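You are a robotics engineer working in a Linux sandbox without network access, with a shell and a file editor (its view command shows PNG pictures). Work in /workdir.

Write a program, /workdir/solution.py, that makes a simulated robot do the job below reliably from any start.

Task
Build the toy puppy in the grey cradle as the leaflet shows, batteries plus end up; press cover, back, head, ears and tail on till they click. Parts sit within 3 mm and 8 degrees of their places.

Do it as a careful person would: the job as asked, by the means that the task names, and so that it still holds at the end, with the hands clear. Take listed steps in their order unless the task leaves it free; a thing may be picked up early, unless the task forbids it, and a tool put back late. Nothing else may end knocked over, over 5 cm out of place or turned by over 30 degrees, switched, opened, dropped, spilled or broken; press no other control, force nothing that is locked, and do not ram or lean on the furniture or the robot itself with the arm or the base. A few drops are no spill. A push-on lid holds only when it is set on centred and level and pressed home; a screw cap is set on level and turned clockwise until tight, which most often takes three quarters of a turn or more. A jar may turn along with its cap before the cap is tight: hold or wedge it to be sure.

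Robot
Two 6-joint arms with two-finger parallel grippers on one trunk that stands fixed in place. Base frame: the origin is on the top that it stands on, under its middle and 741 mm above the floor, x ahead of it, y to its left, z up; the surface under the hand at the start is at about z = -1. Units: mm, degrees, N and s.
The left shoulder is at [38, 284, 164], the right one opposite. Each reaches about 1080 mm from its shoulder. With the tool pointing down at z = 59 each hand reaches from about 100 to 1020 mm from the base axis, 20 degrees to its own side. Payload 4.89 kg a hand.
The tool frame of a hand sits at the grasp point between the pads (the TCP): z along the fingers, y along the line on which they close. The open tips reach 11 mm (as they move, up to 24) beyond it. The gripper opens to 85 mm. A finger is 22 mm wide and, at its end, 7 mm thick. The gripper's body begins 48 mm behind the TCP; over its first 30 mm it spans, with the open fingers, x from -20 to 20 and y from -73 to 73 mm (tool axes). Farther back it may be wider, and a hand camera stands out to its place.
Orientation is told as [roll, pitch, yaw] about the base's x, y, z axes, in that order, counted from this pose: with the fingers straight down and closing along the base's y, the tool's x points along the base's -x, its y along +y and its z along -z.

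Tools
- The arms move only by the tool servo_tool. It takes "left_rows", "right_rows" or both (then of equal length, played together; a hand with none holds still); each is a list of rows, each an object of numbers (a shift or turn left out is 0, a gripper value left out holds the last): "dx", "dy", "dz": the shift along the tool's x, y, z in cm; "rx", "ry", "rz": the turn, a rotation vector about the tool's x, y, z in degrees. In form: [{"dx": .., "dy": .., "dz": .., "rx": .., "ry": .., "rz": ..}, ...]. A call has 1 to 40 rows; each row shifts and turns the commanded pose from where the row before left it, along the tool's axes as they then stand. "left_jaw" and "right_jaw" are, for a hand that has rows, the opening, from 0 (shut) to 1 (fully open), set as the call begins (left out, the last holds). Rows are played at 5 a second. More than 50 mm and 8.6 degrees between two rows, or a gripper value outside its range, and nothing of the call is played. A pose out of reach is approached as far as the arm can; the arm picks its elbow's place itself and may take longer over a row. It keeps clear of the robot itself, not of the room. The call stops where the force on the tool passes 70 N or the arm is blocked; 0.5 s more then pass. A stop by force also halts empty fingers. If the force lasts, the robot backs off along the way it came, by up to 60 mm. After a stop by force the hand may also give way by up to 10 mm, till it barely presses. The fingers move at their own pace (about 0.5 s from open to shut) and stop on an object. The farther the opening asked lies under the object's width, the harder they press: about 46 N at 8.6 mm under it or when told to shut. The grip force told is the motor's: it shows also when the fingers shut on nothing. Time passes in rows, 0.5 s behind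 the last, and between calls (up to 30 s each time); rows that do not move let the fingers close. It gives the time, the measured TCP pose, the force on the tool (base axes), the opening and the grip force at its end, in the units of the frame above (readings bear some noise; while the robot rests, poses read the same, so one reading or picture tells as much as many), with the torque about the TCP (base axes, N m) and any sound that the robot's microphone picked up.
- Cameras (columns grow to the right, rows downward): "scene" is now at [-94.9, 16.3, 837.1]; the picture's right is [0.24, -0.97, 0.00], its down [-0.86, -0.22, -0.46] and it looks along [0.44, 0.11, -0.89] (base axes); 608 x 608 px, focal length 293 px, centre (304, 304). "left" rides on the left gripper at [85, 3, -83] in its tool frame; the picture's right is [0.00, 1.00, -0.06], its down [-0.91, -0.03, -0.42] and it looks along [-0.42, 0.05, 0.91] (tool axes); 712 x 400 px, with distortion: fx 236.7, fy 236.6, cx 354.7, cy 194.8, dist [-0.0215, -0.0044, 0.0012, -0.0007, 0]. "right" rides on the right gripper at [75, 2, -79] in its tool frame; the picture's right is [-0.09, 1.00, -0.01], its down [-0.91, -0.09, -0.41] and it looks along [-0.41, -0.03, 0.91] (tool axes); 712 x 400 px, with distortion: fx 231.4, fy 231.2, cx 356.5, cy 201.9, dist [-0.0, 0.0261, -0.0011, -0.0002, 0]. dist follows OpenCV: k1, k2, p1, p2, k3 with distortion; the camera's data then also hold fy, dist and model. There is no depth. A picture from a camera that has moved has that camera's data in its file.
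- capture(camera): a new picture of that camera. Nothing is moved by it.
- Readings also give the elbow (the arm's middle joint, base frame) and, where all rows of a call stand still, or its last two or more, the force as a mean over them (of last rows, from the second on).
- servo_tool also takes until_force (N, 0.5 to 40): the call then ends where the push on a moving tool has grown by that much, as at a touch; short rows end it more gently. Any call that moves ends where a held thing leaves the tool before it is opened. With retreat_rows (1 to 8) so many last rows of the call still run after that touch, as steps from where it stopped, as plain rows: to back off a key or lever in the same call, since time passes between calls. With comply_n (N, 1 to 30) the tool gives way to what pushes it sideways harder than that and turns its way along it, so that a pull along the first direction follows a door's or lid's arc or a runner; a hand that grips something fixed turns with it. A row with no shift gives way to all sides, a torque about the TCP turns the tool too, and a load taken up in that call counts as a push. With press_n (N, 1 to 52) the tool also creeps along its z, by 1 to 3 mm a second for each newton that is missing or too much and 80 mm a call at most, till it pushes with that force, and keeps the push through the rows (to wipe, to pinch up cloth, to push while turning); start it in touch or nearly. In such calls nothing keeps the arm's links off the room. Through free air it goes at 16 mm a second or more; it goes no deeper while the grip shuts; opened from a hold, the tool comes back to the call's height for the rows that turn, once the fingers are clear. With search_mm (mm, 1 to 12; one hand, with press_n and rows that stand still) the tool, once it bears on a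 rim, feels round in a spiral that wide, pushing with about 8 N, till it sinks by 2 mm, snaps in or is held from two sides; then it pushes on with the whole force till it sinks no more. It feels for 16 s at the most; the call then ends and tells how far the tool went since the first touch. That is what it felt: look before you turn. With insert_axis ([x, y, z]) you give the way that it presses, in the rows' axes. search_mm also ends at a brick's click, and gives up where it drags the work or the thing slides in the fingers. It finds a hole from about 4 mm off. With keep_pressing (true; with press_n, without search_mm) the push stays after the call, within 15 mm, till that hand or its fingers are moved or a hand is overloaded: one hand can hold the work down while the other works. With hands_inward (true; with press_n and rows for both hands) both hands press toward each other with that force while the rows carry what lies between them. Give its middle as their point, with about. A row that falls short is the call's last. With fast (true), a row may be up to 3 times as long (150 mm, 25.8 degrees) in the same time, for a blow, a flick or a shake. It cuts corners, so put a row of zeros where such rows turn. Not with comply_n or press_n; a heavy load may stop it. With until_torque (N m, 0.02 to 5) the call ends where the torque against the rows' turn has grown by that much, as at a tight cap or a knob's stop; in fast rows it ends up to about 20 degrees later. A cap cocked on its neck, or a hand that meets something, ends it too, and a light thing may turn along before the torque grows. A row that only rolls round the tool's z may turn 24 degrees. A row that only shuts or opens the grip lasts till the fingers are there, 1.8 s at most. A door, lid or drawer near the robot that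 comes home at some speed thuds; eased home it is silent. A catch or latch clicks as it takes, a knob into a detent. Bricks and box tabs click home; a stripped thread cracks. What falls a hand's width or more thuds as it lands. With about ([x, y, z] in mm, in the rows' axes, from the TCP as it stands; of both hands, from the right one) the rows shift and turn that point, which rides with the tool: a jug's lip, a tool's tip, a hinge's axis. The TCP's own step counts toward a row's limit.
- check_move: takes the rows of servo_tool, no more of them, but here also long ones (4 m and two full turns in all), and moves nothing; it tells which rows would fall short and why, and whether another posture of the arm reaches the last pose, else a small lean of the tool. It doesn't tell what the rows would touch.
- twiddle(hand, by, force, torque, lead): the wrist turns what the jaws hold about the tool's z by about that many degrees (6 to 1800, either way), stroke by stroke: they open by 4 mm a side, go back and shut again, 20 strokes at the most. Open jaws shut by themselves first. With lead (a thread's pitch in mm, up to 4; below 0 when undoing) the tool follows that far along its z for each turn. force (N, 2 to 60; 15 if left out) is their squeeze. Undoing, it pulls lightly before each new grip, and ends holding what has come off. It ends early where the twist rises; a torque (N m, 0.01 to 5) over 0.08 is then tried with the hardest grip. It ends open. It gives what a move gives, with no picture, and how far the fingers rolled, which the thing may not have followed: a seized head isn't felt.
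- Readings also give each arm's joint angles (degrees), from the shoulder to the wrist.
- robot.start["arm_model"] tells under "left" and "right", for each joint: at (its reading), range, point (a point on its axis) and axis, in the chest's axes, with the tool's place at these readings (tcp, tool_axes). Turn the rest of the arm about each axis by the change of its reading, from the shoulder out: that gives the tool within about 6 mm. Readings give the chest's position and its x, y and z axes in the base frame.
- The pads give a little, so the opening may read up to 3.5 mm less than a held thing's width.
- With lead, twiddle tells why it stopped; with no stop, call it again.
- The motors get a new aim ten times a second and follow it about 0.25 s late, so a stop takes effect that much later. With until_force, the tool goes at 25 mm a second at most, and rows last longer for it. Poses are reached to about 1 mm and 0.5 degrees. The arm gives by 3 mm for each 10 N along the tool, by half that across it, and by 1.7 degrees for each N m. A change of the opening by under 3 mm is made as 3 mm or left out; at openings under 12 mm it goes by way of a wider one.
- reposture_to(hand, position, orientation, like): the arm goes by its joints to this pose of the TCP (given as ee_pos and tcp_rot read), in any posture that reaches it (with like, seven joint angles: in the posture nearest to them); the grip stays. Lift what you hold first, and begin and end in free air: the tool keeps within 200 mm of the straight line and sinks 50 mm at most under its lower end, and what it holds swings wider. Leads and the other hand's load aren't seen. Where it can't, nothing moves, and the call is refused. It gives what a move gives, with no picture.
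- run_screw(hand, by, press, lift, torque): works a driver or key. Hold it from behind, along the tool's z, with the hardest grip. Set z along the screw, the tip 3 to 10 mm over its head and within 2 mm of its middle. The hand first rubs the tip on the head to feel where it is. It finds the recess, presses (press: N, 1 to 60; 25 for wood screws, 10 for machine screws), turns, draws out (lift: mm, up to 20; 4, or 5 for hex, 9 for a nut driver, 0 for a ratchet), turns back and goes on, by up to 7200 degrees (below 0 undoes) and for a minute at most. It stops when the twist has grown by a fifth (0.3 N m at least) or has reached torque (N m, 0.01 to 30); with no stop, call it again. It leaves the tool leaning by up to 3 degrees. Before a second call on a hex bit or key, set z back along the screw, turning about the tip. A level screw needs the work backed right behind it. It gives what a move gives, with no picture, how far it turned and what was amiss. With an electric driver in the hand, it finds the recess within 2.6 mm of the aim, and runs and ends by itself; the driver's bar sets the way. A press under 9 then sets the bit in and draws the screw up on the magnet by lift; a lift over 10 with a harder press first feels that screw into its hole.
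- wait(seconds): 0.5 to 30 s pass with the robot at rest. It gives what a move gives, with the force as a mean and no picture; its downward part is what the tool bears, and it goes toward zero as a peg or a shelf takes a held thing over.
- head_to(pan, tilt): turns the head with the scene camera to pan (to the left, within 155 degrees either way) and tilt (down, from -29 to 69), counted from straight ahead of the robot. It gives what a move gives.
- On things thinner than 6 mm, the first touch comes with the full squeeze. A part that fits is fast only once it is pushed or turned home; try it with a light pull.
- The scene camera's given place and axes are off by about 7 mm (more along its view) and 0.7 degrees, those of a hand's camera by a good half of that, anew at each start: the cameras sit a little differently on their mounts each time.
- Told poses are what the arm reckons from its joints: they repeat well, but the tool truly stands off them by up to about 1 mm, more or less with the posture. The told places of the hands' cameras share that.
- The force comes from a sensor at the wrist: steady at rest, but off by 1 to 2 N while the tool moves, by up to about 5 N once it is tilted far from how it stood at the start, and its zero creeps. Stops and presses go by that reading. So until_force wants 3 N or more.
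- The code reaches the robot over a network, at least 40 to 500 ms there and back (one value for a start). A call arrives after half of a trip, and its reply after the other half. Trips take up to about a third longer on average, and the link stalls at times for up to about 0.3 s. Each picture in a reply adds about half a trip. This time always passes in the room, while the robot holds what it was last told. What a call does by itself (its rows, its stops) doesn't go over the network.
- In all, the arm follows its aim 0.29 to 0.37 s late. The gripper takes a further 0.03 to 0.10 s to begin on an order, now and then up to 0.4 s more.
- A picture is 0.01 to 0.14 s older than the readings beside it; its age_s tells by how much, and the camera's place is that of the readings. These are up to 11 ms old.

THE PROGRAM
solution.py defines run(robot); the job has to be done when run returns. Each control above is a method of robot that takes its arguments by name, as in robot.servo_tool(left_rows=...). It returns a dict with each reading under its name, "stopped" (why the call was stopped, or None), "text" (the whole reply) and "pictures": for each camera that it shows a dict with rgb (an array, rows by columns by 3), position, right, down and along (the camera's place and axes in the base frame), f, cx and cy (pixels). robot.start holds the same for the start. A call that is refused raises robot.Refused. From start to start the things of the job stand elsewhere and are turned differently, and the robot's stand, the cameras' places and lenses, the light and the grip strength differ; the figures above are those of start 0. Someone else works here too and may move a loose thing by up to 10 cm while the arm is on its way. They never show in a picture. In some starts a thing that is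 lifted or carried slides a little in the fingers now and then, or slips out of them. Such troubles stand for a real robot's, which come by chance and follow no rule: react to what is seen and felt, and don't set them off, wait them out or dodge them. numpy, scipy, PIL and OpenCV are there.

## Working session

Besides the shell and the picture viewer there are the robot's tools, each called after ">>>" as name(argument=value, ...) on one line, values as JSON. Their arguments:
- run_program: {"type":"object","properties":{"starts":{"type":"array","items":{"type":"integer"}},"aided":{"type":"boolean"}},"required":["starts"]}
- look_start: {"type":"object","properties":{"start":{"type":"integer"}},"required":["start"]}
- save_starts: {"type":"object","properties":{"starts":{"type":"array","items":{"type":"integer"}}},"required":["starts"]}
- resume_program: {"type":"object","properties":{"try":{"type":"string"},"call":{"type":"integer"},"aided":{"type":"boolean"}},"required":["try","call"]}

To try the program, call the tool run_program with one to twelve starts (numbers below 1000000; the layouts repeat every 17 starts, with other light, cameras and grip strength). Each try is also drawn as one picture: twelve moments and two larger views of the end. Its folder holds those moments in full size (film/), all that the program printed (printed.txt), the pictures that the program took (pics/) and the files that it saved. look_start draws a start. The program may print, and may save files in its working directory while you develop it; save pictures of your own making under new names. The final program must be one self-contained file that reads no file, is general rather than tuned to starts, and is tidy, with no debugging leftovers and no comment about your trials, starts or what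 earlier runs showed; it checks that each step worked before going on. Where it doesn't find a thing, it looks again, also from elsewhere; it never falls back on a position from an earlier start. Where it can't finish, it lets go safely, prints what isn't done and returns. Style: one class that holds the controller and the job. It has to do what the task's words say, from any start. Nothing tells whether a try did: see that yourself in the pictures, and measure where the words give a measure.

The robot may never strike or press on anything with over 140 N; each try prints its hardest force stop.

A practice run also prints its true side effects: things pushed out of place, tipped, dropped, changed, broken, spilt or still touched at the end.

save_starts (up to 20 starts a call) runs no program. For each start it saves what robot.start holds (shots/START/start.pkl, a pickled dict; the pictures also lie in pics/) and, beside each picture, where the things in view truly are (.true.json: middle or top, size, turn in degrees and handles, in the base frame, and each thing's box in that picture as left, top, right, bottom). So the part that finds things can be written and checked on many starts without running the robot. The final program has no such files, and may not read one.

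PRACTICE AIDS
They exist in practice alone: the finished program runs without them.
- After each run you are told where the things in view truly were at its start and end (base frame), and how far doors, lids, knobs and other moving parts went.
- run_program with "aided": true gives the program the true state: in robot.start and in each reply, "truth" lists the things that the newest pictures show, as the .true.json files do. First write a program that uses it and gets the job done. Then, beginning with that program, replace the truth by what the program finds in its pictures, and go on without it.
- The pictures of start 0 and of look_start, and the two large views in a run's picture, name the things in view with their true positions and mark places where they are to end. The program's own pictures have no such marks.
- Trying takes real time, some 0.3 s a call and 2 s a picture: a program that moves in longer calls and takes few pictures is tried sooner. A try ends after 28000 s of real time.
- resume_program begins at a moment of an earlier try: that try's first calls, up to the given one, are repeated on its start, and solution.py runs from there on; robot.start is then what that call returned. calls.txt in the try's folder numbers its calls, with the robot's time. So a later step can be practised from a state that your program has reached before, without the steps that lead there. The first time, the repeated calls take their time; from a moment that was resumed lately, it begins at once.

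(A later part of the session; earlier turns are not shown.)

>>> run_program(starts=[16], aided=true)

```text
start 16: the program ran to its end; ended at 102 s after 42 calls; force stops 0; side effects: none; picture: runs/011_start16/film.png
truly, at the start (base frame, mm): belly shell middle [226.0, 416.0, 24.0], turned -79.0 degrees; tested gearbox middle [313.0, 373.0, 44.0], turned 12.0 degrees; green battery middle [322.0, -103.0, 29.0], turned 66.0 degrees; green battery middle [352.0, -120.0, 29.0], turned -57.0 degrees; left leg middle [174.0, -86.0, 43.0], turned 45.0 degrees; left leg middle [259.0, -83.0, 43.0], turned 84.0 degrees; right leg middle [162.0, -185.0, 43.0], turned 175.0 degrees; right leg middle [225.0, -177.0, 43.0], turned -129.0 degrees; red collar middle [345.0, -271.0, 7.0], turned 76.0 degrees; battery cover middle [355.0, -192.0, 13.0], turned -136.0 degrees; back shell middle [371.0, 480.0, 47.0], turned 106.0 degrees; puppy head middle [287.0, 507.0, 30.0], turned 115.0 degrees; puppy tail middle [271.0, -232.0, 27.0], turned 58.0 degrees; body tray middle [304.0, 443.0, 4.0], turned -71.0 degrees
truly, at the end (base frame, mm): belly shell middle [226.0, 416.0, 24.0], turned -79.0 degrees; tested gearbox middle [313.0, 373.0, 44.0], turned 12.0 degrees; green battery middle [322.0, -103.0, 29.0], turned 66.0 degrees; green battery middle [352.0, -120.0, 29.0], turned -57.0 degrees; left leg middle [174.0, -86.0, 43.0], turned 45.0 degrees; left leg middle [259.0, -83.0, 43.0], turned 84.0 degrees; right leg middle [162.0, -185.0, 43.0], turned 175.0 degrees; right leg middle [225.0, -177.0, 43.0], turned -129.0 degrees; red collar middle [345.0, -271.0, 7.0], turned 76.0 degrees; battery cover middle [355.0, -192.0, 13.0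], turned -136.0 degrees; back shell middle [371.0, 480.0, 47.0], turned 106.0 degrees; puppy head middle [287.0, 507.0, 30.0], turned 115.0 degrees; brown ear middle [157.0, -263.0, 18.0], turned -12.0 degrees; brown ear middle [207.0, -223.0, 18.0], turned -80.0 degrees; puppy tail middle [271.0, -232.0, 27.0], turned 58.0 degrees; limb tray middle [251.0, -185.0, 4.0], turned -89.0 degrees
```

```bash
cd /workdir && ls dev dev/src runs && cat runs/011_start16/log.txt && wc -l dev/src/*
```

```text
dev:
c14.pk
dbg.py
ds.py
feas.py
fit2_back.txt
fit2_belly.txt
fit2_gearbox.txt
fit2_head.txt
fit2_leg.txt
fit_back.txt
fit_battery.txt
fit_belly.txt
fit_cover.txt
fit_cradle.txt
fit_ear.txt
fit_gearbox.txt
fit_head.txt
fit_leg.txt
fit_tail.txt
fitreach.py
lib0.py
lib1.py
mk.sh
mont.py
off.py
shp.py
shp2.py
shp3.py
shp4.py
src
t1.py
t2.py
t3.py
tr.py
vis0.py
x1.py
x2.py

dev/src:
a_geometry.py
b_models.py
c_arm.py
d_vision.py
e_furniture.py
m_robot.py

runs:
002_start1
003_start0
004_start0
006_start0
007_start0
008_start14
009_start14
010_start12
010_start16
010_start2
010_start7
011_start16
   #1 t1 l 2 [479.7 564.8 350. ] lean [-0.  -0.1] yaw -0.1 err [-0.6 -0.1  0.2] F [ 0.3 -0.2 -0.3] w 76.3    {"left joints allow a turn about the tool's z of": [130.0, -210.0]}
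   #2 t4 l 11 [308.3 250.  339.7] lean [ 0. 10.] yaw 0.0 err [0.7 0.4 0.4] F [ 0.2 -0.5 -0.6] w 76.3    {"left joints allow a turn about the tool's z of": [180.0, -160.0]}
   #3 t5 r 2 [ 653.3 -358.7  350. ] lean [0. 0.] yaw 0.0 err [-0.5  0.1 -0.1] F [-0.4 -0.3 -0.5] w 76.0    {"right joints allow a turn about the tool's z of": [180.0, -160.0]}
   #4 t8 r 11 [ 308.3 -250.   339.7] lean [ 0. 10.] yaw 0.0 err [-0.2  0.5  0.1] F [ 0.3 -0.2 -0.4] w 76.0    {"right joints allow a turn about the tool's z of": [160.0, -180.0]}
   look s000 left #5
   look s001 right #6
   #7 t17 r 14 [ 400. -560.  360.] lean [0. 0.] yaw 0.0 err [ 1.6 -0.5 -2.1] F [-0.31 -1.28  0.09] w 76.0    {"right joints allow a turn about the tool's z of": [210.0, -130.0]}
   #8 t21 l 16 [292.3 131.4 169.4] lean [-14.9  -1.3] yaw -85.0 err [-0.6 -0.9  0.7] F [ 0.56  0.76 -1.25] w 76.3    {"left joints allow a turn about the tool's z of": [110.0, -240.0]}
   look s002 left #9
   #10 t26 l 17 [261.6 122.2 165.8] lean [  0. -25.] yaw 0.0 err [ 0.4  0.2 -0.1] F [0.85 1.84 0.63] w 76.3    {"left joints allow a turn about the tool's z of": [210.0, -130.0]}
   look s003 left #11
   #12 t28 l 11 [349.4 122.2 151.8] lean [ 0. 15.] yaw 0.0 err [-0.3  0.4 -0.8] F [-0.33 -0.35 -0.67] w 76.3    {"left joints allow a turn about the tool's z of": [190.0, -150.0]}
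   look s004 left #13
   #14 t33 l 16 [295.3 147.8 162.5] lean [0. 0.] yaw 85.0 err [-0.  -0.1  0.3] F [ 0.28  0.29 -0.27] w 76.3    {"left joints allow a turn about the tool's z of": [280.0, -60.0]}
   look s005 left #15
   #16 t37 l 18 [400. 560. 360.] lean [0. 0.] yaw 0.0 err [ 1.4  0.  -0.5] F [-0.12  0.44  0.05] w 76.3    {"left joints allow a turn about the tool's z of": [130.0, -210.0]}
   #17 t42 r 24 [292.3 113.  169.4] lean [14.9 -1.3] yaw 85.0 err [-0.7 -0.1 -1.9] F [-0.19 -0.07  0.44] w 76.0    {"right joints allow a turn about the tool's z of": [210.0, -140.0]}
   look s006 right #18
   #19 t46 r 11 [269.  102.  165.8] lean [ 16.1 -19.2] yaw 40.0 err [-0.1  0.1  0.4] F [0.55 0.14 0.43] w 76.0    {"right joints allow a turn about the tool's z of": [160.0, -190.0]}
   look s007 right #20
   #21 t49 r 13 [349.4 122.2 151.8] lean [ 0. 15.] yaw 0.0 err [ 0.4 -0.4 -0.2] F [-0.03 -0.4  -0.09] w 76.0    {"right joints allow a turn about the tool's z of": [130.0, -220.0]}
   look s008 right #22
   #23 t53 r 16 [295.3  96.7 162.5] lean [0. 0.] yaw -85.0 err [ 0.8 -0.2  0.2] F [-0.04 -1.12 -0.43] w 76.0    {"right joints allow a turn about the tool's z of": [30.0, -310.0]}
   look s009 right #24
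calib 10 0.5364691122844396 [-0.84 -0.24 -4.52 -0.05  0.02 -0.08 -0.19  0.26 -0.84  0.27 -0.08 -0.08 -0.45 -0.28 -0.6   9.04 -0.33 -0.02 -0.02] slack 0.14351471647334782 [ 0.05 -0.01  0.15 -0.28 -0.13 -0.6 ] doubt [0.07 0.07 0.2  0.03 0.03 0.04 0.1  0.2  0.19 0.21 0.04 0.05 0.04 0.17 0.14 0.2  0.03 0.04 0.03]
scale 181.21977980645724 [292.3 122.    6.2] [-0.   0.1 93.2] {'left': 195.9, 'right': 300.3}
   #25 t62 r 23 [ 400. -560.  360.] lean [0. 0.] yaw 0.0 err [-0.6 -0.4 -2.8] F [-0.31 -0.81  0.06] w 76.0  NOT  {"right joints allow a turn about the tool's z of": [210.0, -130.0]}
   #26 t67 l 19 [316.2 413.9 188.8] lean [12.2  4.4] yaw 110.0 err [ 0.6  0.1 -0.4] F [-0.22 -0.29  0.51] w 76.3    {"left joints allow a turn about the tool's z of": [260.0, -80.0]}
   look s010 left #27
   #28 t71 l 19 [365.  434.7 180.2] lean [ 0. 15.] yaw 0.0 err [ 0.2 -0.7  0.1] F [-0.59 -0.71 -0.65] w 76.3    {"left joints allow a turn about the tool's z of": [150.0, -190.0]}
   look s011 left #29
   #30 t74 l 11 [289.5 423.6 188.8] lean [  6.5 -11.3] yaw 30.0 err [1.2 0.1 0.2] F [ 0.15  0.57 -0.03] w 76.3    {"left joints allow a turn about the tool's z of": [160.0, -180.0]}
   look s012 left #31
   #32 t80 l 24 [319.7 453.8 188.8] lean [-11.3   6.5] yaw -120.0 err [-0.   0.3 -0.3] F [-0.22  0.26 -1.3 ] w 76.3    {"left joints allow a turn about the tool's z of": [10.0, -330.0]}
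   look s013 left #33
tray 4
   #34 t85 l 20 [400. 560. 360.] lean [0. 0.] yaw 0.0 err [ 0.1 -1.3  0.7] F [-0.19  0.4  -0.32] w 76.3    {"left joints allow a turn about the tool's z of": [130.0, -210.0]}
   #35 t90 r 19 [ 275.4 -118.6  284.1] lean [-12.2   4.4] yaw -110.0 err [0.8 0.8 0.6] F [-0.73 -0.1  -1.14] w 76.0    {"right joints allow a turn about the tool's z of": [20.0, -320.0]}
   look s014 right #36
   #37 t94 r 19 [ 306.8 -187.   288.2] lean [ 0. 15.] yaw 0.0 err [1.  0.3 0.6] F [-0.51 -0.4  -0.85] w 76.0    {"right joints allow a turn about the tool's z of": [150.0, -190.0]}
   look s015 right #38
   #39 t97 r 9 [ 178.8 -199.6  284.1] lean [  2.3 -12.8] yaw 10.0 err [ 0.1 -1.2  0.3] F [-0.05 -0.42 -0.62] w 76.0    {"right joints allow a turn about the tool's z of": [150.0, -200.0]}
   look s016 right #40
   #41 t102 r 19 [ 286.9 -250.1  284.1] lean [11.3  6.5] yaw 120.0 err [-0.4  0.6 -0.5] F [-0.04 -0.07 -0.11] w 76.0    {"right joints allow a turn about the tool's z of": [290.0, -50.0]}
   look s017 right #42
tray 4
   73 dev/src/a_geometry.py
  212 dev/src/b_models.py
  128 dev/src/c_arm.py
  150 dev/src/d_vision.py
  106 dev/src/e_furniture.py
  238 dev/src/m_robot.py
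  907 total
```

```bash
cd /workdir && cat dev/src/a_geometry.py dev/src/b_models.py
```

```text
"""Builds the toy puppy in its cradle.

Every part has a small mesh model. The hand cameras are calibrated on the cradle and on
the fingers; parts are found by matching the models' colours and edges in the pictures.
Each part is looked at again before it is gripped, measured in the fingers, lined up with
its seat, put in by feel and checked by camera before the next one is fetched.
Lengths are in mm, angles in degrees, poses are 4 x 4 matrices.
"""
import itertools
from types import SimpleNamespace as Record

import cv2
import numpy as np
from numpy.linalg import inv, norm
from scipy.spatial.distance import cdist
from scipy.spatial.transform import Rotation


# ---------------------------------------------------------------------------- geometry

def shift(x=0.0, y=0.0, z=0.0):
    pose = np.eye(4)
    pose[:3, 3] = x, y, z
    return pose


def turn(x=0.0, y=0.0, z=0.0):
    """The turn by a rotation vector."""
    pose = np.eye(4)
    pose[:3, :3] = cv2.Rodrigues(np.radians([x, y, z]))[0]
    return pose


def twist(six):
    return shift(*six[:3]) @ turn(*six[3:6])


def nudged(pose, six):
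    """A pose shifted along the outer axes and turned about its own origin."""
    return shift(*pose[:3, 3]) @ twist(six) @ attitude(pose)


def attitude(pose):
    return shift(*-pose[:3, 3]) @ pose


def rotation_vector(pose):
    return Rotation.from_matrix(pose[:3, :3]).as_rotvec(degrees=True)


def carry(pose, points):
    return np.asarray(points) @ pose[:3, :3].T + pose[:3, 3]


def unit(vectors):
    return vectors / (norm(vectors, axis=-1, keepdims=True) + 1e-12)


def wrap(angle):
    return (angle + 180) % 360 - 180


def heading(pose):
    return np.degrees(np.arctan2(pose[1, 0], pose[0, 0]))


def swing(start, end):
    """The rotation vector of the shortest turn from one direction to another."""
    axis = np.cross(start, end)
    angle = np.degrees(np.arctan2(norm(axis), np.dot(start, end)))
    return angle * (unit(axis) if norm(axis) > 1e-9 else np.array([1.0, 0.0, 0.0]))


# ------------------------------------------------------------------------------ meshes

def loft(rings, colours, ends=(True, True)):
    """A solid through rings of corners: its corners, triangles and their colours."""
    rings = np.array(rings, float)
    count, size = rings.shape[:2]
    colours = colours.split() if ' ' in colours else [colours] * (count - 1)
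    corners, faces, paints = list(rings.reshape(-1, 3)), [], []
    around = [(i, (i + 1) % size) for i in range(size)]
    for ring, (i, j) in itertools.product(range(count - 1), around):
        a, b = ring * size + i, ring * size + j
        faces += [(a, b, b + size), (a, b + size, a + size)]
        paints += [colours[ring]] * 2
    for ring, closed in zip((0, count - 1), ends):
        if closed:
            first, middle = ring * size, len(corners)
            corners.append(rings[ring].mean(0))
            faces += [(first + i, first + j, middle)[::1 if ring else -1] for i, j in around]
            paints += [colours[-1 if ring else 0]] * size
    return np.array(corners), np.array(faces), paints


def rectangle(x0, x1, y0, y1, z):
    return [(x0, y0, z), (x1, y0, z), (x1, y1, z), (x0, y1, z)]


def rounded(a, b, radius, z, steps=5):
    signs = (1, 1), (-1, 1), (-1, -1), (1, -1)
    return [(sx * (a - radius) + radius * np.cos(t), sy * (b - radius) + radius * np.sin(t), z)
            for quarter, (sx, sy) in enumerate(signs)
            for t in (quarter + np.linspace(0, 1, steps)) * np.pi / 2]


def oval(a, b, z, x=0.0, y=0.0, power=2.0, steps=20):
    t = np.arange(steps) * 2 * np.pi / steps
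    r = (abs(np.cos(t)) ** power + abs(np.sin(t)) ** power) ** (-1 / power)
    return np.c_[x + a * r * np.cos(t), y + b * r * np.sin(t), np.full(steps, z)]


def placed(pose, solid):
    corners, faces, paints = solid
    return carry(pose, corners), faces, paints


def paired(*solids):
    """The solids and their copies half a turn round."""
    return list(solids) + [placed(turn(z=180), solid) for solid in solids]


def box(x0, x1, y0, y1, z0, z1, colour):
    return loft([rectangle(x0, x1, y0, y1, z) for z in (z0, z1)], colour)


def spindle(profile, colours, x=0.0, y=0.0, steps=20, ends=(True, True)):
    return loft([oval(r, r, z, x, y, steps=steps) for r, z in profile], colours, ends)


def slab(outline, ys, colours):
    """An outline in x and z, drawn out along y."""
    return placed(turn(x=90), loft([[(p[0], p[1], -y) for p in outline] for y in ys[::-1]], colours))


def disc(x, z, radius, y0, y1, colour, steps=16):
    return slab(oval(radius, radius, 0, x, z, steps=steps), (y0, y1), colour)


def peg(x, y, a, b, z0, z1, chamfer, lead):
    return loft([rectangle(x - a + e, x + a - e, y - b + e, y + b - e, z)
                 for e, z in ((0, z0), (0, z1 - lead), (chamfer, z1))], 'tan')


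def bead(x, y, z):
    return spindle([(5 * np.cos(t), z + 5 * np.sin(t)) for t in np.linspace(-1.3, 1.3, 5)],
                   'black', x, y, 10)


def cradle_solids():
    def guide(inner, outer):
        return loft([rectangle(inner + e, outer, -12, 12, z)
                     for e, z in ((0, RAIL), (0, 51), (3, 55))], 'white')
    return [box(-104.1, 104.1, -56.1, 56.1, -6, 0, 'grey'),
            box(-95.4, 95.4, -15.5, 15.5, 0, RAIL, 'grey'),
            *paired(guide(85.4, 94.5), placed(turn(z=90), guide(29.4, 36.5)),
                    box(-13.7, 13.7, 15.5, 36.4, 0, RAIL, 'grey'))]


def belly_solids():
    def rim(a, b, radius):
        notch = (6.8, 29.9), (4.4, 25.8), (4.39, 17.4), (-4.39, 17.4), (-4.4, 25.8), (-6.8, 29.9)
        plain = rounded(a, b, radius, 29.9)
        half = plain[:5] + [(x + dx, b, z) for x in (52, -52) for dx, z in notch] + plain[5:10]
        return np.vstack([half, np.array(half) * [-1, -1, 1]])
    outer, inner = rim(85, 29, 12.3), rim(81.9, 25.9, 9.2)
    return [loft([outer * [1, 1, 0], outer, inner, inner * [1, 1, 0] + [0, 0, 3]], 'cream'),
            box(-73.9, -52.1, -18.8, 18.8, 3, 37.7, 'black'),
            *[spindle([(7.7, 37.7), (7.7, 37.75)], 'black', -63, y) for y in (8.6, -8.6)],
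            *paired(spindle([(5, 3), (5, 37), (2.6, 41.3)], 'cream', 16.5, steps=12),
                    box(19, 31, 23.2, 25.6, 3, 35.9, 'cream'),
                    box(-31, -19, 23.2, 25.6, 3, 35.9, 'cream'),
                    box(79.1, 81.6, -8, 8, 3, 35.9, 'cream'))]


def gearbox_solids():
    bosses = ((-49.5, 39.8), (-45.5, 63.8), (2.5, 71.8), (21.5, 69.8), (43.5, 59.8), (50, 35.9),
              (35.5, 13.9), (16.5, 8))
    casing = ((7.8, 7.4), (38.5, 14.1), (45.4, 23.4), (50.4, 44.2), (49.7, 56.9), (37.5, 64.7),
              (29.7, 71.2), (-1.2, 75.4), (-8.1, 72), (-36, 69), (-42.5, 69.7), (-50.8, 59.6),
              (-47.5, 35.9), (7, 36))
    wheels = ((23.6, 39.9, 25.3, -11.9, 0), (23.6, 39.9, 18.3, -14.9, 0), (-18.5, 56.2, 14.7, -12.9, 0),
              (-41.6, 48.1, 6.9, -14.1, 0), (32.8, 30.2, 13, 0, 12.3), (-34.5, 49.9, 11.4, 0, 12.7))
    return [slab(casing, (-9.5, 9.5), 'orange'),
            *[disc(x, z, 4.2, -12.8, 12.8, 'orange', 8) for x, z in bosses],
            *[disc(*wheel, 'orange') for wheel in wheels],
            box(-46.5, 8, -13.2, 13.2, 0, 36.4, 'orange'),
            box(-22.5, -8.5, -13.5, 12.7, 73.7, 78.7, 'orange'),
            box(18.9, 27.6, 9.5, 22.2, 50.9, 63.9, 'orange'),
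            box(8, 18.5, 9.5, 21, 52.3, 64.5, 'metal'),
            box(-11.6, 6.8, 9.5, 15.6, 66.4, 69.4, 'pink'),
            disc(-3.4, 59.7, 7.9, 9.5, 19.4, 'pink', 12),
            disc(23.6, 39.9, 6.4, -17.7, 0, 'green', 12)]


def battery_solids():
    return [spindle([(7.1, z) for z in (0, 35.3, 46.7, 48.3)], 'green yellow metal'),
            spindle([(2.6, 48.3), (2.6, 50)], 'metal', steps=12)]


def cover_solids():
    outside = [rounded(11.5, 20, 3.4, z) for z in (0, 19)]
    return [loft([rounded(8, 16.5, 0.3, z) for z in (16, 0)] + outside, 'grey')]


def leg_solids(inward):
    """A leg whose hip pin points along +y (inward 1) or -y (inward -1)."""
    hip = spindle([(13, -6), (15, -4), (15, 4), (13, 6)], 'tan', 0, HIP, 24)
    paw = (16.8, 10.9, 0), (17.1, 11.5, 3), (17, 11.2, 8), (14.7, 9.3, 12.5), (11.8, 7, 14.8)
    return [placed(turn(x=90), hip),
            loft([rounded(a, 5.5, 2, z, 2) for a, z in ((9.4, 14.8), (11.9, 52))], 'tan', (True, False)),
            disc(0, HIP, 4, *sorted((6 * inward, 10.3 * inward)), 'tan', 12),
            disc(0, HIP, 6.8, *sorted((10.3 * inward, 12.2 * inward)), 'tan'),
            loft([oval(a, b, z, 4.9, power=3, steps=24) for a, b, z in paw], 'cream')]


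def back_solids():
    profile = (0, 0), (0, 45.2), (1.8, 53), (4.5, 57.5), (7.3, 60.5), (12.2, 62)
    return [loft([rounded(85 - e, 29, 11.6 - e / 2, z) * np.array([1, 1 - e / 29, 1])
                  for e, z in profile], 'tan'),
            peg(55, 0, 7, 7, 62, 84, 2, 3), peg(-60, 0, 4, 4, 62, 70, 1.2, 2),
            *[disc(x, z, r, -29.1 - r / 100, 29.1 + r / 100, 'brown', 20)
              for x, z, r in ((-8, 26, 13), (-24, 33, 8), (22, 15, 6))]]


def tail_solids():
    rings = (9.4, 0, 0), (8.4, -0.3, 12), (6.8, -2.4, 25), (6.2, -6.5, 35), (4.2, -11.2, 43), (2, -14, 47)
    return [loft([oval(r, r, z, x) for r, x, z in rings], 'brown brown brown cream cream')]


def collar_solids():
    return [spindle(profile, 'red', steps=28, ends=(False, False)) for profile in (
        [(10.5, 0), (17, 0), (17, 10), (10.5, 10), (10.5, 0), (17, 0)],)]


def head_solids():
    skull = ((19, 19.4, 0), (25.3, 24.6, 7), (27.4, 26.6, 15), (27.4, 27.1, 23), (27.1, 27, 31),
             (24.8, 25.9, 39), (20.4, 23.2, 44.9))
    snout = (16.3, 11.8, 24), (14.9, 11.4, 38), (12.6, 9.2, 45.1)
    return [loft([oval(a, b, z, power=3, steps=28) for a, b, z in skull], 'tan'),
            *[peg(-3, y, 2.5, 4, 44.9, 51.8, 1, 1.7) for y in (13, -13)],
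            placed(turn(z=90) @ turn(x=90),
                   loft([oval(a, b, x, 0, 14.8, power=3) for a, b, x in snout], 'cream')),
            bead(46.3, 0, 19.7), bead(24.1, 10.5, 32.6), bead(24.1, -10.5, 32.6)]


def ear_solids():
    rings = (6.5, 9.3, 0), (6.5, 10.4, 8), (5.7, 9.6, 16), (4.3, 6.4, 24), (2.5, 2.9, 30)
    return [loft([oval(a, b, z, power=3.2, steps=24) for a, b, z in rings], 'brown')]


RAIL = 40.9
HIP = 61.8
SOLIDS = {
    'cradle': cradle_solids(), 'belly': belly_solids(), 'gearbox': gearbox_solids(),
    'battery': battery_solids(), 'cover': cover_solids(), 'left leg': leg_solids(-1),
    'right leg': leg_solids(1), 'back': back_solids(), 'tail': tail_solids(),
    'collar': collar_solids(), 'head': head_solids(), 'ear': ear_solids()}


def make_mesh(solids, scale=1.0):
    """Joins solids into a mesh with its edges and a cloud of points on its surface."""
    firsts = np.cumsum([0] + [len(solid[0]) for solid in solids])
    corners = scale * np.vstack([solid[0] for solid in solids])
    faces = np.vstack([solid[1] + first for solid, first in zip(solids, firsts)])
    paints = np.array([paint for solid in solids for paint in solid[2]])
    a, b, c = corners[faces].transpose(1, 0, 2)
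    normals = np.cross(b - a, c - a)
    areas = np.cumsum(norm(normals, axis=1)) / 2
    normals = unit(normals)
    owner = {(face[i - 1], face[i]): n for n, face in enumerate(faces.tolist()) for i in range(3)}
    edges = np.array([(i, j, n, owner[j, i]) for (i, j), n in owner.items()
                      if i < j and (j, i) in owner])
    flatness = (normals[edges[:, 2]] * normals[edges[:, 3]]).sum(1)
    sharp = (flatness < 0.8) | (paints[edges[:, 2]] != paints[edges[:, 3]])
    kept = sharp | (flatness < 0.99999)
    count = int(np.clip(areas[-1] / 20, 300, 2000))
    under = np.searchsorted(areas, (np.arange(count) + 0.5) / count * areas[-1])
    weights = np.random.default_rng(0).dirichlet([1, 1, 1], count)
    return Record(corners=corners, faces=faces, normals=normals, paints=paints,
                  offsets=(normals * a).sum(1), edges=edges[kept], sharp=sharp[kept],
                  cloud=np.einsum('ij,ijk->ik', weights, corners[faces[under]]), under=under,
                  middle=(corners.min(0) + corners.max(0)) / 2, half=np.ptp(corners, axis=0) / 2)
```

```bash
cd /workdir && cat dev/src/c_arm.py dev/src/d_vision.py
```

```text
# ------------------------------------------------------------------- arms and grippers

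HANDS = {'left': 1, 'right': -1}
DOWN = turn(y=180).round()


def tip_reach(opening):
    """How far the fingertips stand out beyond the TCP."""
    return np.sqrt(57.15 ** 2 - (opening / 2 - 6) ** 2) - 32.97


def finger_solids(opening):
    """The fingertips as the hand's camera sees them."""
    pad = [(-11.1, -37.2), (11.1, -37.2), (11.1, -4.6), (9.7, -1.2), (6.3, 0.2),
           (-6.3, 0.2), (-9.7, -1.2), (-11.1, -4.6)]
    back = [rectangle(-6.1, 6.1, 6.7, y, z) for y, z in ((14.1, -34), (14, -9.5), (11.8, -5.1))]
    place = shift(0, opening / 2, tip_reach(opening))
    return paired(placed(place, slab(pad, (0.2, 1.6, 6.7), 'grey black')),
                  placed(place, loft(back, 'black', (False, True))))


def gripper_solids(opening):
    """A hull round all of the gripper that can hide something from its camera."""
    y, z = opening / 2, tip_reach(opening)
    links = [rectangle(-21, 21, 10, 75, -60), rectangle(-21, 21, y - 1, y + 30, z - 45),
             rectangle(-18, 18, y - 1, y + 26, z - 35), rectangle(-8, 8, y + 4, y + 16, z - 33),
             rectangle(-8, 8, y + 4, y + 15, z - 4)]
    return [box(-22, 22, -45, 45, -80, -48, 'black'),
            *paired(box(-11.5, 11.5, y - 0.5, y + 7.5, z - 38, z + 0.3, 'black'), loft(links, 'black'))]


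def hand_boxes(opening, closed):
    """Middles and half sizes of boxes round a hand that closes from one opening to another."""
    inner, outer, low, high = closed / 2, opening / 2, tip_reach(opening), tip_reach(closed)
    spans = [(-11, 11, inner, outer + 7, low - 37, high), (-7, 7, inner, outer + 14.5, low - 37, high - 4)]
    spans += [(x0, x1, -y1, -y0, z0, z1) for x0, x1, y0, y1, z0, z1 in spans]
    spans += [(-20, 20, -outer - 16, outer + 16, -60, high - 36),
              (-14, 14, -outer - 33, outer + 33, -60, high - 42), (-20, 20, -73, 73, -90, -42),
              (-42, 42, -45, 45, -260, -72), (-75, 110, -30, 30, -140, -64)]
    spans = np.array(spans).reshape(-1, 3, 2)
    return spans.mean(2), np.ptp(spans, axis=2) / 2


def box_gap(pose, boxes, points):
    """The least distance from the boxes at a pose to the points; below zero inside a box."""
    if not len(points):
        return np.inf
    beyond = abs(carry(inv(pose), points)[:, None] - boxes[0]) - boxes[1]
    return (norm(np.maximum(beyond, 0), axis=2) + np.minimum(beyond.max(2), 0)).min()


def box_bottom(pose, boxes):
    return (carry(pose, boxes[0])[:, 2] - boxes[1] @ abs(pose[2, :3])).min()


def spheres(*capsules):
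    """Rows of x, y, z and radius along capsules."""
    return np.vstack([np.linspace([*a, radius], [*b, radius], 2 + int(norm(b - a) / 40))
                      for a, b, radius in capsules])


def sphere_gap(one, other):
    return (cdist(one[:, :3], other[:, :3]) - one[:, 3:] - other[:, 3]).min()


def posture(hand, tool):
    """The arm at a tool pose, elbow up, or None where its joints cannot bring it there."""
    side, up = HANDS[hand], np.array([0.0, 0.0, 1.0])
    base = np.array([60.0, 420.0 * side, 164.0])
    x, _, z, tcp = tool[:3].T
    outer = tcp - 242 * z
    ahead, across = (outer - base)[:2]
    if np.hypot(ahead, across) < 150:
        return None
    pan = np.arctan2(across, ahead) + side * np.arcsin(134 / np.hypot(ahead, across))
    along = np.array([np.cos(pan), np.sin(pan), 0.0])
    axle = side * np.array([along[1], -along[0], 0.0])
    link = side * unit(np.cross(axle, z))
    inner = outer - 100 * link
    out, rise = (inner - base) @ along, (inner - base)[2]
    bend = np.arccos(np.clip((out ** 2 + rise ** 2 - 425 ** 2 - 392 ** 2) / (2 * 425 * 392), -1, 1))
    roll = np.degrees(np.arctan2(-side * x @ np.cross(link, z), -x @ link))
    if not 18 < np.degrees(bend) < 160 or abs(z @ axle) > 0.92 or abs(roll) > 169:
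        return None
    lift = np.arctan2(out, rise) - np.arctan2(392 * np.sin(bend), 425 + 392 * np.cos(bend))
    elbow = base + 425 * (along * np.sin(lift) + up * np.cos(lift))
    shoulder = base + 138 * axle
    trunk = spheres((base - 164 * up, base, 70), (base, shoulder, 70), (shoulder, elbow + 138 * axle, 70))
    wrist = spheres((inner, outer, 76), (outer, tcp - 130 * z, 76), (tcp - 100 * z, tcp - 50 * z, 48),
                    (*carry(tool, [(0, 50, -50), (0, -50, -50)]), 45),
                    (*carry(tool, [(0, 45, 0), (0, -45, 0)]), 34),
                    (*carry(tool, [(85, 0, -83), (85, 0, -93)]), 30))
    forearm = spheres((elbow, inner - 134 * axle, 65), (inner - 134 * axle, inner, 65))
    mast = spheres((0 * up, 800 * up, 45))
    return Record(body=np.vstack([trunk, forearm, wrist]), winding=np.degrees(pan) + side * roll,
                  gap=min(sphere_gap(wrist, trunk), sphere_gap(np.vstack([wrist, forearm]), mast)))


def lean_and_yaw(tool):
    lean = swing((0, 0, -1), tool[:3, 2])
    return lean, heading(turn(*-lean) @ tool @ DOWN)


def leg_of_path(hand, start, goal, stride):
    """Poses from start to goal that keep off the arm's own base and within the wrist's range."""
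    (lean0, yaw0), (lean1, yaw1) = lean_and_yaw(start), lean_and_yaw(goal)
    first, last = posture(hand, start), posture(hand, goal)
    wound = last.winding - first.winding if first and last else 0
    spin = wound + wrap(yaw1 - yaw0 - wound)
    base = np.array([60, 420 * HANDS[hand]])
    line = np.linspace(start[:3, 3], goal[:3, 3], 61)
    radii = norm(line[:, :2] - base, axis=1)
    least = np.minimum(np.linspace(radii[0], radii[-1], 61), 340)
    line[:, :2] = base + (line[:, :2] - base) * np.maximum(1, least / radii)[:, None]
    length = 60 * norm(np.diff(line, axis=0), axis=1).max()
    angle = np.hypot(norm(lean1 - lean0), spin) + 0.3 * norm(lean1 - lean0)
    count = int(np.ceil(max(1, length / stride, angle / 8)))
    return [shift(*(np.interp(60 * t, range(61), line[:, i]) for i in range(3)))
            @ turn(*(lean0 + t * (lean1 - lean0))) @ turn(z=yaw0 + t * spin) @ DOWN
            for t in np.arange(1, count + 1) / count]


def rows_along(start, poses):
    steps = [inv(a) @ b for a, b in zip([start] + poses, poses)]
    return [dict(zip(('dx', 'dy', 'dz', 'rx', 'ry', 'rz'),
                     map(float, [*step[:3, 3] / 10, *rotation_vector(step)]))) for step in steps]


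# ------------------------------------------------------------------- models in pictures

def camera_pose(picture):
    left, _, right = np.linalg.svd(np.c_[picture['right'], picture['down'], picture['along']])
    pose = shift(*picture['position'])
    pose[:3, :3] = left @ right
    return pose


def project(view, points):
    """The pixels of points given in the camera's frame."""
    depth = np.maximum(points[..., 2], 1)
    x, y = points[..., 0] / depth, points[..., 1] / depth
    k1, k2, p1, p2 = view.distortion[:4]
    r2 = np.minimum(x * x + y * y, 4)
    gain = 1 + k1 * r2 + k2 * r2 * r2
    return view.centre + view.focal * np.stack([x * gain + 2 * p1 * x * y + p2 * (r2 + 2 * x * x),
                                                y * gain + p1 * (r2 + 2 * y * y) + 2 * p2 * x * y], -1)


def in_frame(view, points, pixels):
    height, width = view.image.shape[:2]
    return ((points[..., 2] > 20) & (norm(points[..., :2], axis=-1) < 1.7 * points[..., 2])
            & (pixels > 4).all(-1) & (pixels < [width - 5, height - 5]).all(-1))


def read(image, pixels, method=cv2.INTER_LINEAR):
    """The image at a two-dimensional array of pixels."""
    return cv2.remap(image, pixels.astype(np.float32), None, method, borderMode=cv2.BORDER_REPLICATE)


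def facing(mesh, seen):
    """The triangles that face a camera which sees the mesh at the given pose."""
    triangles = carry(seen, mesh.corners)[mesh.faces[mesh.normals @ inv(seen)[:3, 3] > mesh.offsets]]
    return triangles[(triangles[:, :, 2] > 5).all(1)]


def ray_depths(triangles, rays):
    """The depth at which each ray (x / z, y / z) first meets a triangle."""
    flat = triangles[:, :, :2] / triangles[:, :, 2:]
    if len(rays):
        triangles = triangles[(flat.max(1) > rays.min(0)).all(1) & (flat.min(1) < rays.max(0)).all(1)]
    triangles = triangles[abs(np.linalg.det(triangles)) > 1e-6]
    rays = np.c_[rays, np.ones(len(rays))].astype(np.float32)
    a, b, c = rays @ inv(triangles).astype(np.float32).transpose(2, 1, 0)
    return 1 / np.where((a >= 0) & (b >= 0) & (c >= 0), a + b + c, 0).max(1, initial=1e-9)


def unhidden(view, points, others, across=0.0):
    """Which points of the camera's frame the gripper and the others don't hide (None: all)."""
    if others is None:
        return np.ones(len(points), bool)
    triangles = np.vstack([facing(view.gripper, inv(view.mount))]
                          + [facing(thing.mesh, inv(view.pose) @ thing.pose) for thing in others])
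    rays = points[:, :2] / points[:, 2:]
    depths = ray_depths(triangles, np.vstack([rays + across, rays - across]))
    return depths.reshape(2, -1).min(0) > points[:, 2] - 4


def outline(view, mesh, seen, others=(), spacing=3.0):
    """Points along the contours and creases of a mesh that show in the view."""
    front = mesh.normals @ inv(seen)[:3, 3] > mesh.offsets
    one, two = front[mesh.edges[:, 2]], front[mesh.edges[:, 3]]
    shown = (one != two) | (one & mesh.sharp)
    edges = np.where(one[:, None], mesh.edges, mesh.edges[:, [1, 0, 3, 2]])[shown]
    corners = carry(seen, mesh.corners)
    a, b = corners[edges[:, 0]], corners[edges[:, 1]]
    lengths = np.minimum(norm(project(view, a) - project(view, b), axis=1), 500)
    ends = np.cumsum(lengths)
    count = int(np.clip(ends[-1] / spacing, 60, 900))
    stations = (np.arange(count) + 0.5) / count * ends[-1]
    on = np.searchsorted(ends, stations)
    a, b, t = a[on], b[on], (1 - (ends[on] - stations) / (lengths[on] + 1e-9))[:, None]
    near, far = t * np.maximum(a[:, 2:], 1), (1 - t) * np.maximum(b[:, 2:], 1)
    points = a + (b - a) * near / (near + far)
    pixels = project(view, points)
    normals = unit(project(view, points + 0.05 * unit(b - a)) - pixels)[:, ::-1] * [-1, 1]
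    kept = np.flatnonzero(in_frame(view, points, pixels))
    rays = points[kept, :2] / points[kept, 2:] + 0.3 * normals[kept] / view.focal
    kept = kept[ray_depths(facing(mesh, seen), rays) > points[kept, 2] - 1.5]
    kept = kept[unhidden(view, points[kept], others, 2 * normals[kept] / view.focal)]
    return Record(points=carry(inv(seen), points[kept]), pixels=pixels[kept], normals=normals[kept],
                  contour=(one != two)[shown][on[kept]], paints=mesh.paints[edges[on[kept], 2]])


def edge_candidates(view, line, reach):
    """Offsets and qualities of the three best picture edges across each outline point."""
    steps = np.arange(-reach - 1, reach + 1.01, 0.5)
    across = line.pixels[:, None] + steps[:, None] * line.normals[:, None]
    along = line.normals[:, None, ::-1] * [1, -1]
    profile = sum(read(view.image, across + i * along, cv2.INTER_CUBIC) for i in (-1, 0, 1)) / 3
    change = profile[:, 2:] - profile[:, :-2]
    strength = np.sqrt(change.mean(2) ** 2 + 4.5 * change.var(2))
    before, here, after = strength[:, :-2], strength[:, 1:-1], strength[:, 2:]
    peaks = np.where((here > before) & (here >= after), here, 0)
    offsets = steps[2:-2] + 0.25 * (before - after) / np.minimum(before - 2 * here + after, -1e-6)
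    best = np.argsort(-peaks, axis=1)[:, :3]
    offsets, peaks = np.take_along_axis(offsets, best, 1), np.take_along_axis(peaks, best, 1)
    quality = peaks ** 2 / (peaks ** 2 + 16) * np.minimum(1, 2 * peaks / (peaks[:, :1] + 1e-6))
    return np.where(peaks > 0, offsets, 99), quality


def fit_edges(items, seen, spread, reaches=(6, 3, 2)):
    """Finds the numbers x that bring the meshes' outlines onto the pictures' edges.

    items lists (view, mesh, things in the way); seen(x) gives each item's pose in its camera's
    frame; spread tells how far from zero each number is likely to be, or holds it with 0.
    """
    spread = np.array(spread, float)
    free, x = np.flatnonzero(spread), np.zeros(len(spread))
    prior = np.diag(spread[free] ** -2)
    for reach in reaches:
        lines = {i: outline(view, mesh, pose, others)
                 for i, ((view, mesh, others), pose) in enumerate(zip(items, seen(x)))}
        lines = {i: line for i, line in lines.items() if len(line.points) > 3}
        if not lines:
            return Record(x=x, match=0.0, count=0, doubt=spread)

        def offsets(x):
            poses = seen(x)
            return np.concatenate([
                ((project(items[i][0], carry(poses[i], line.points)) - line.pixels) * line.normals).sum(1)
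                for i, line in lines.items()])

        found, quality = np.hstack([edge_candidates(items[i][0], line, reach) for i, line in lines.items()])
        slopes = np.stack([offsets(x + 0.01 * np.eye(len(x))[i]) / 0.01 for i in free], 1)
        change = np.zeros(len(free))
        for _ in range(8):
            misses = found - (slopes @ change)[:, None]
            weights = quality / (1 + (misses / (0.5 * reach - 0.35)) ** 2) ** 2
            misses, weights = misses[np.arange(len(misses)), weights.argmax(1)], weights.max(1)
            normal = slopes.T @ (slopes * weights[:, None]) + prior
            change += np.linalg.solve(normal, slopes.T @ (weights * misses) - prior @ (x[free] + change))
        x[free] += change
    doubt = np.zeros(len(x))
    doubt[free] = np.sqrt(np.diag(inv(normal)))
    return Record(x=x, match=weights.mean(), count=len(weights), doubt=doubt)


def mount_by_fingers(view):
    """Where the camera sits on its hand, judged by how it sees the fingertips."""
    items = [(view, make_mesh(finger_solids(view.opening)), None)]
    fits = []
    for across, down in itertools.product((0, -4, 4, -8, 8), (0, -5, 5)):
        mount = shift(down, across, down) @ view.mount
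        fit = fit_edges(items, lambda x: [inv(nudged(mount, x))], [4, 4, 4, 0, 0, 0], (9, 6, 4, 3, 2))
        fits.append((fit.match, nudged(mount, fit.x)))
    return max(fits, key=lambda fit: fit[0])[1]
```

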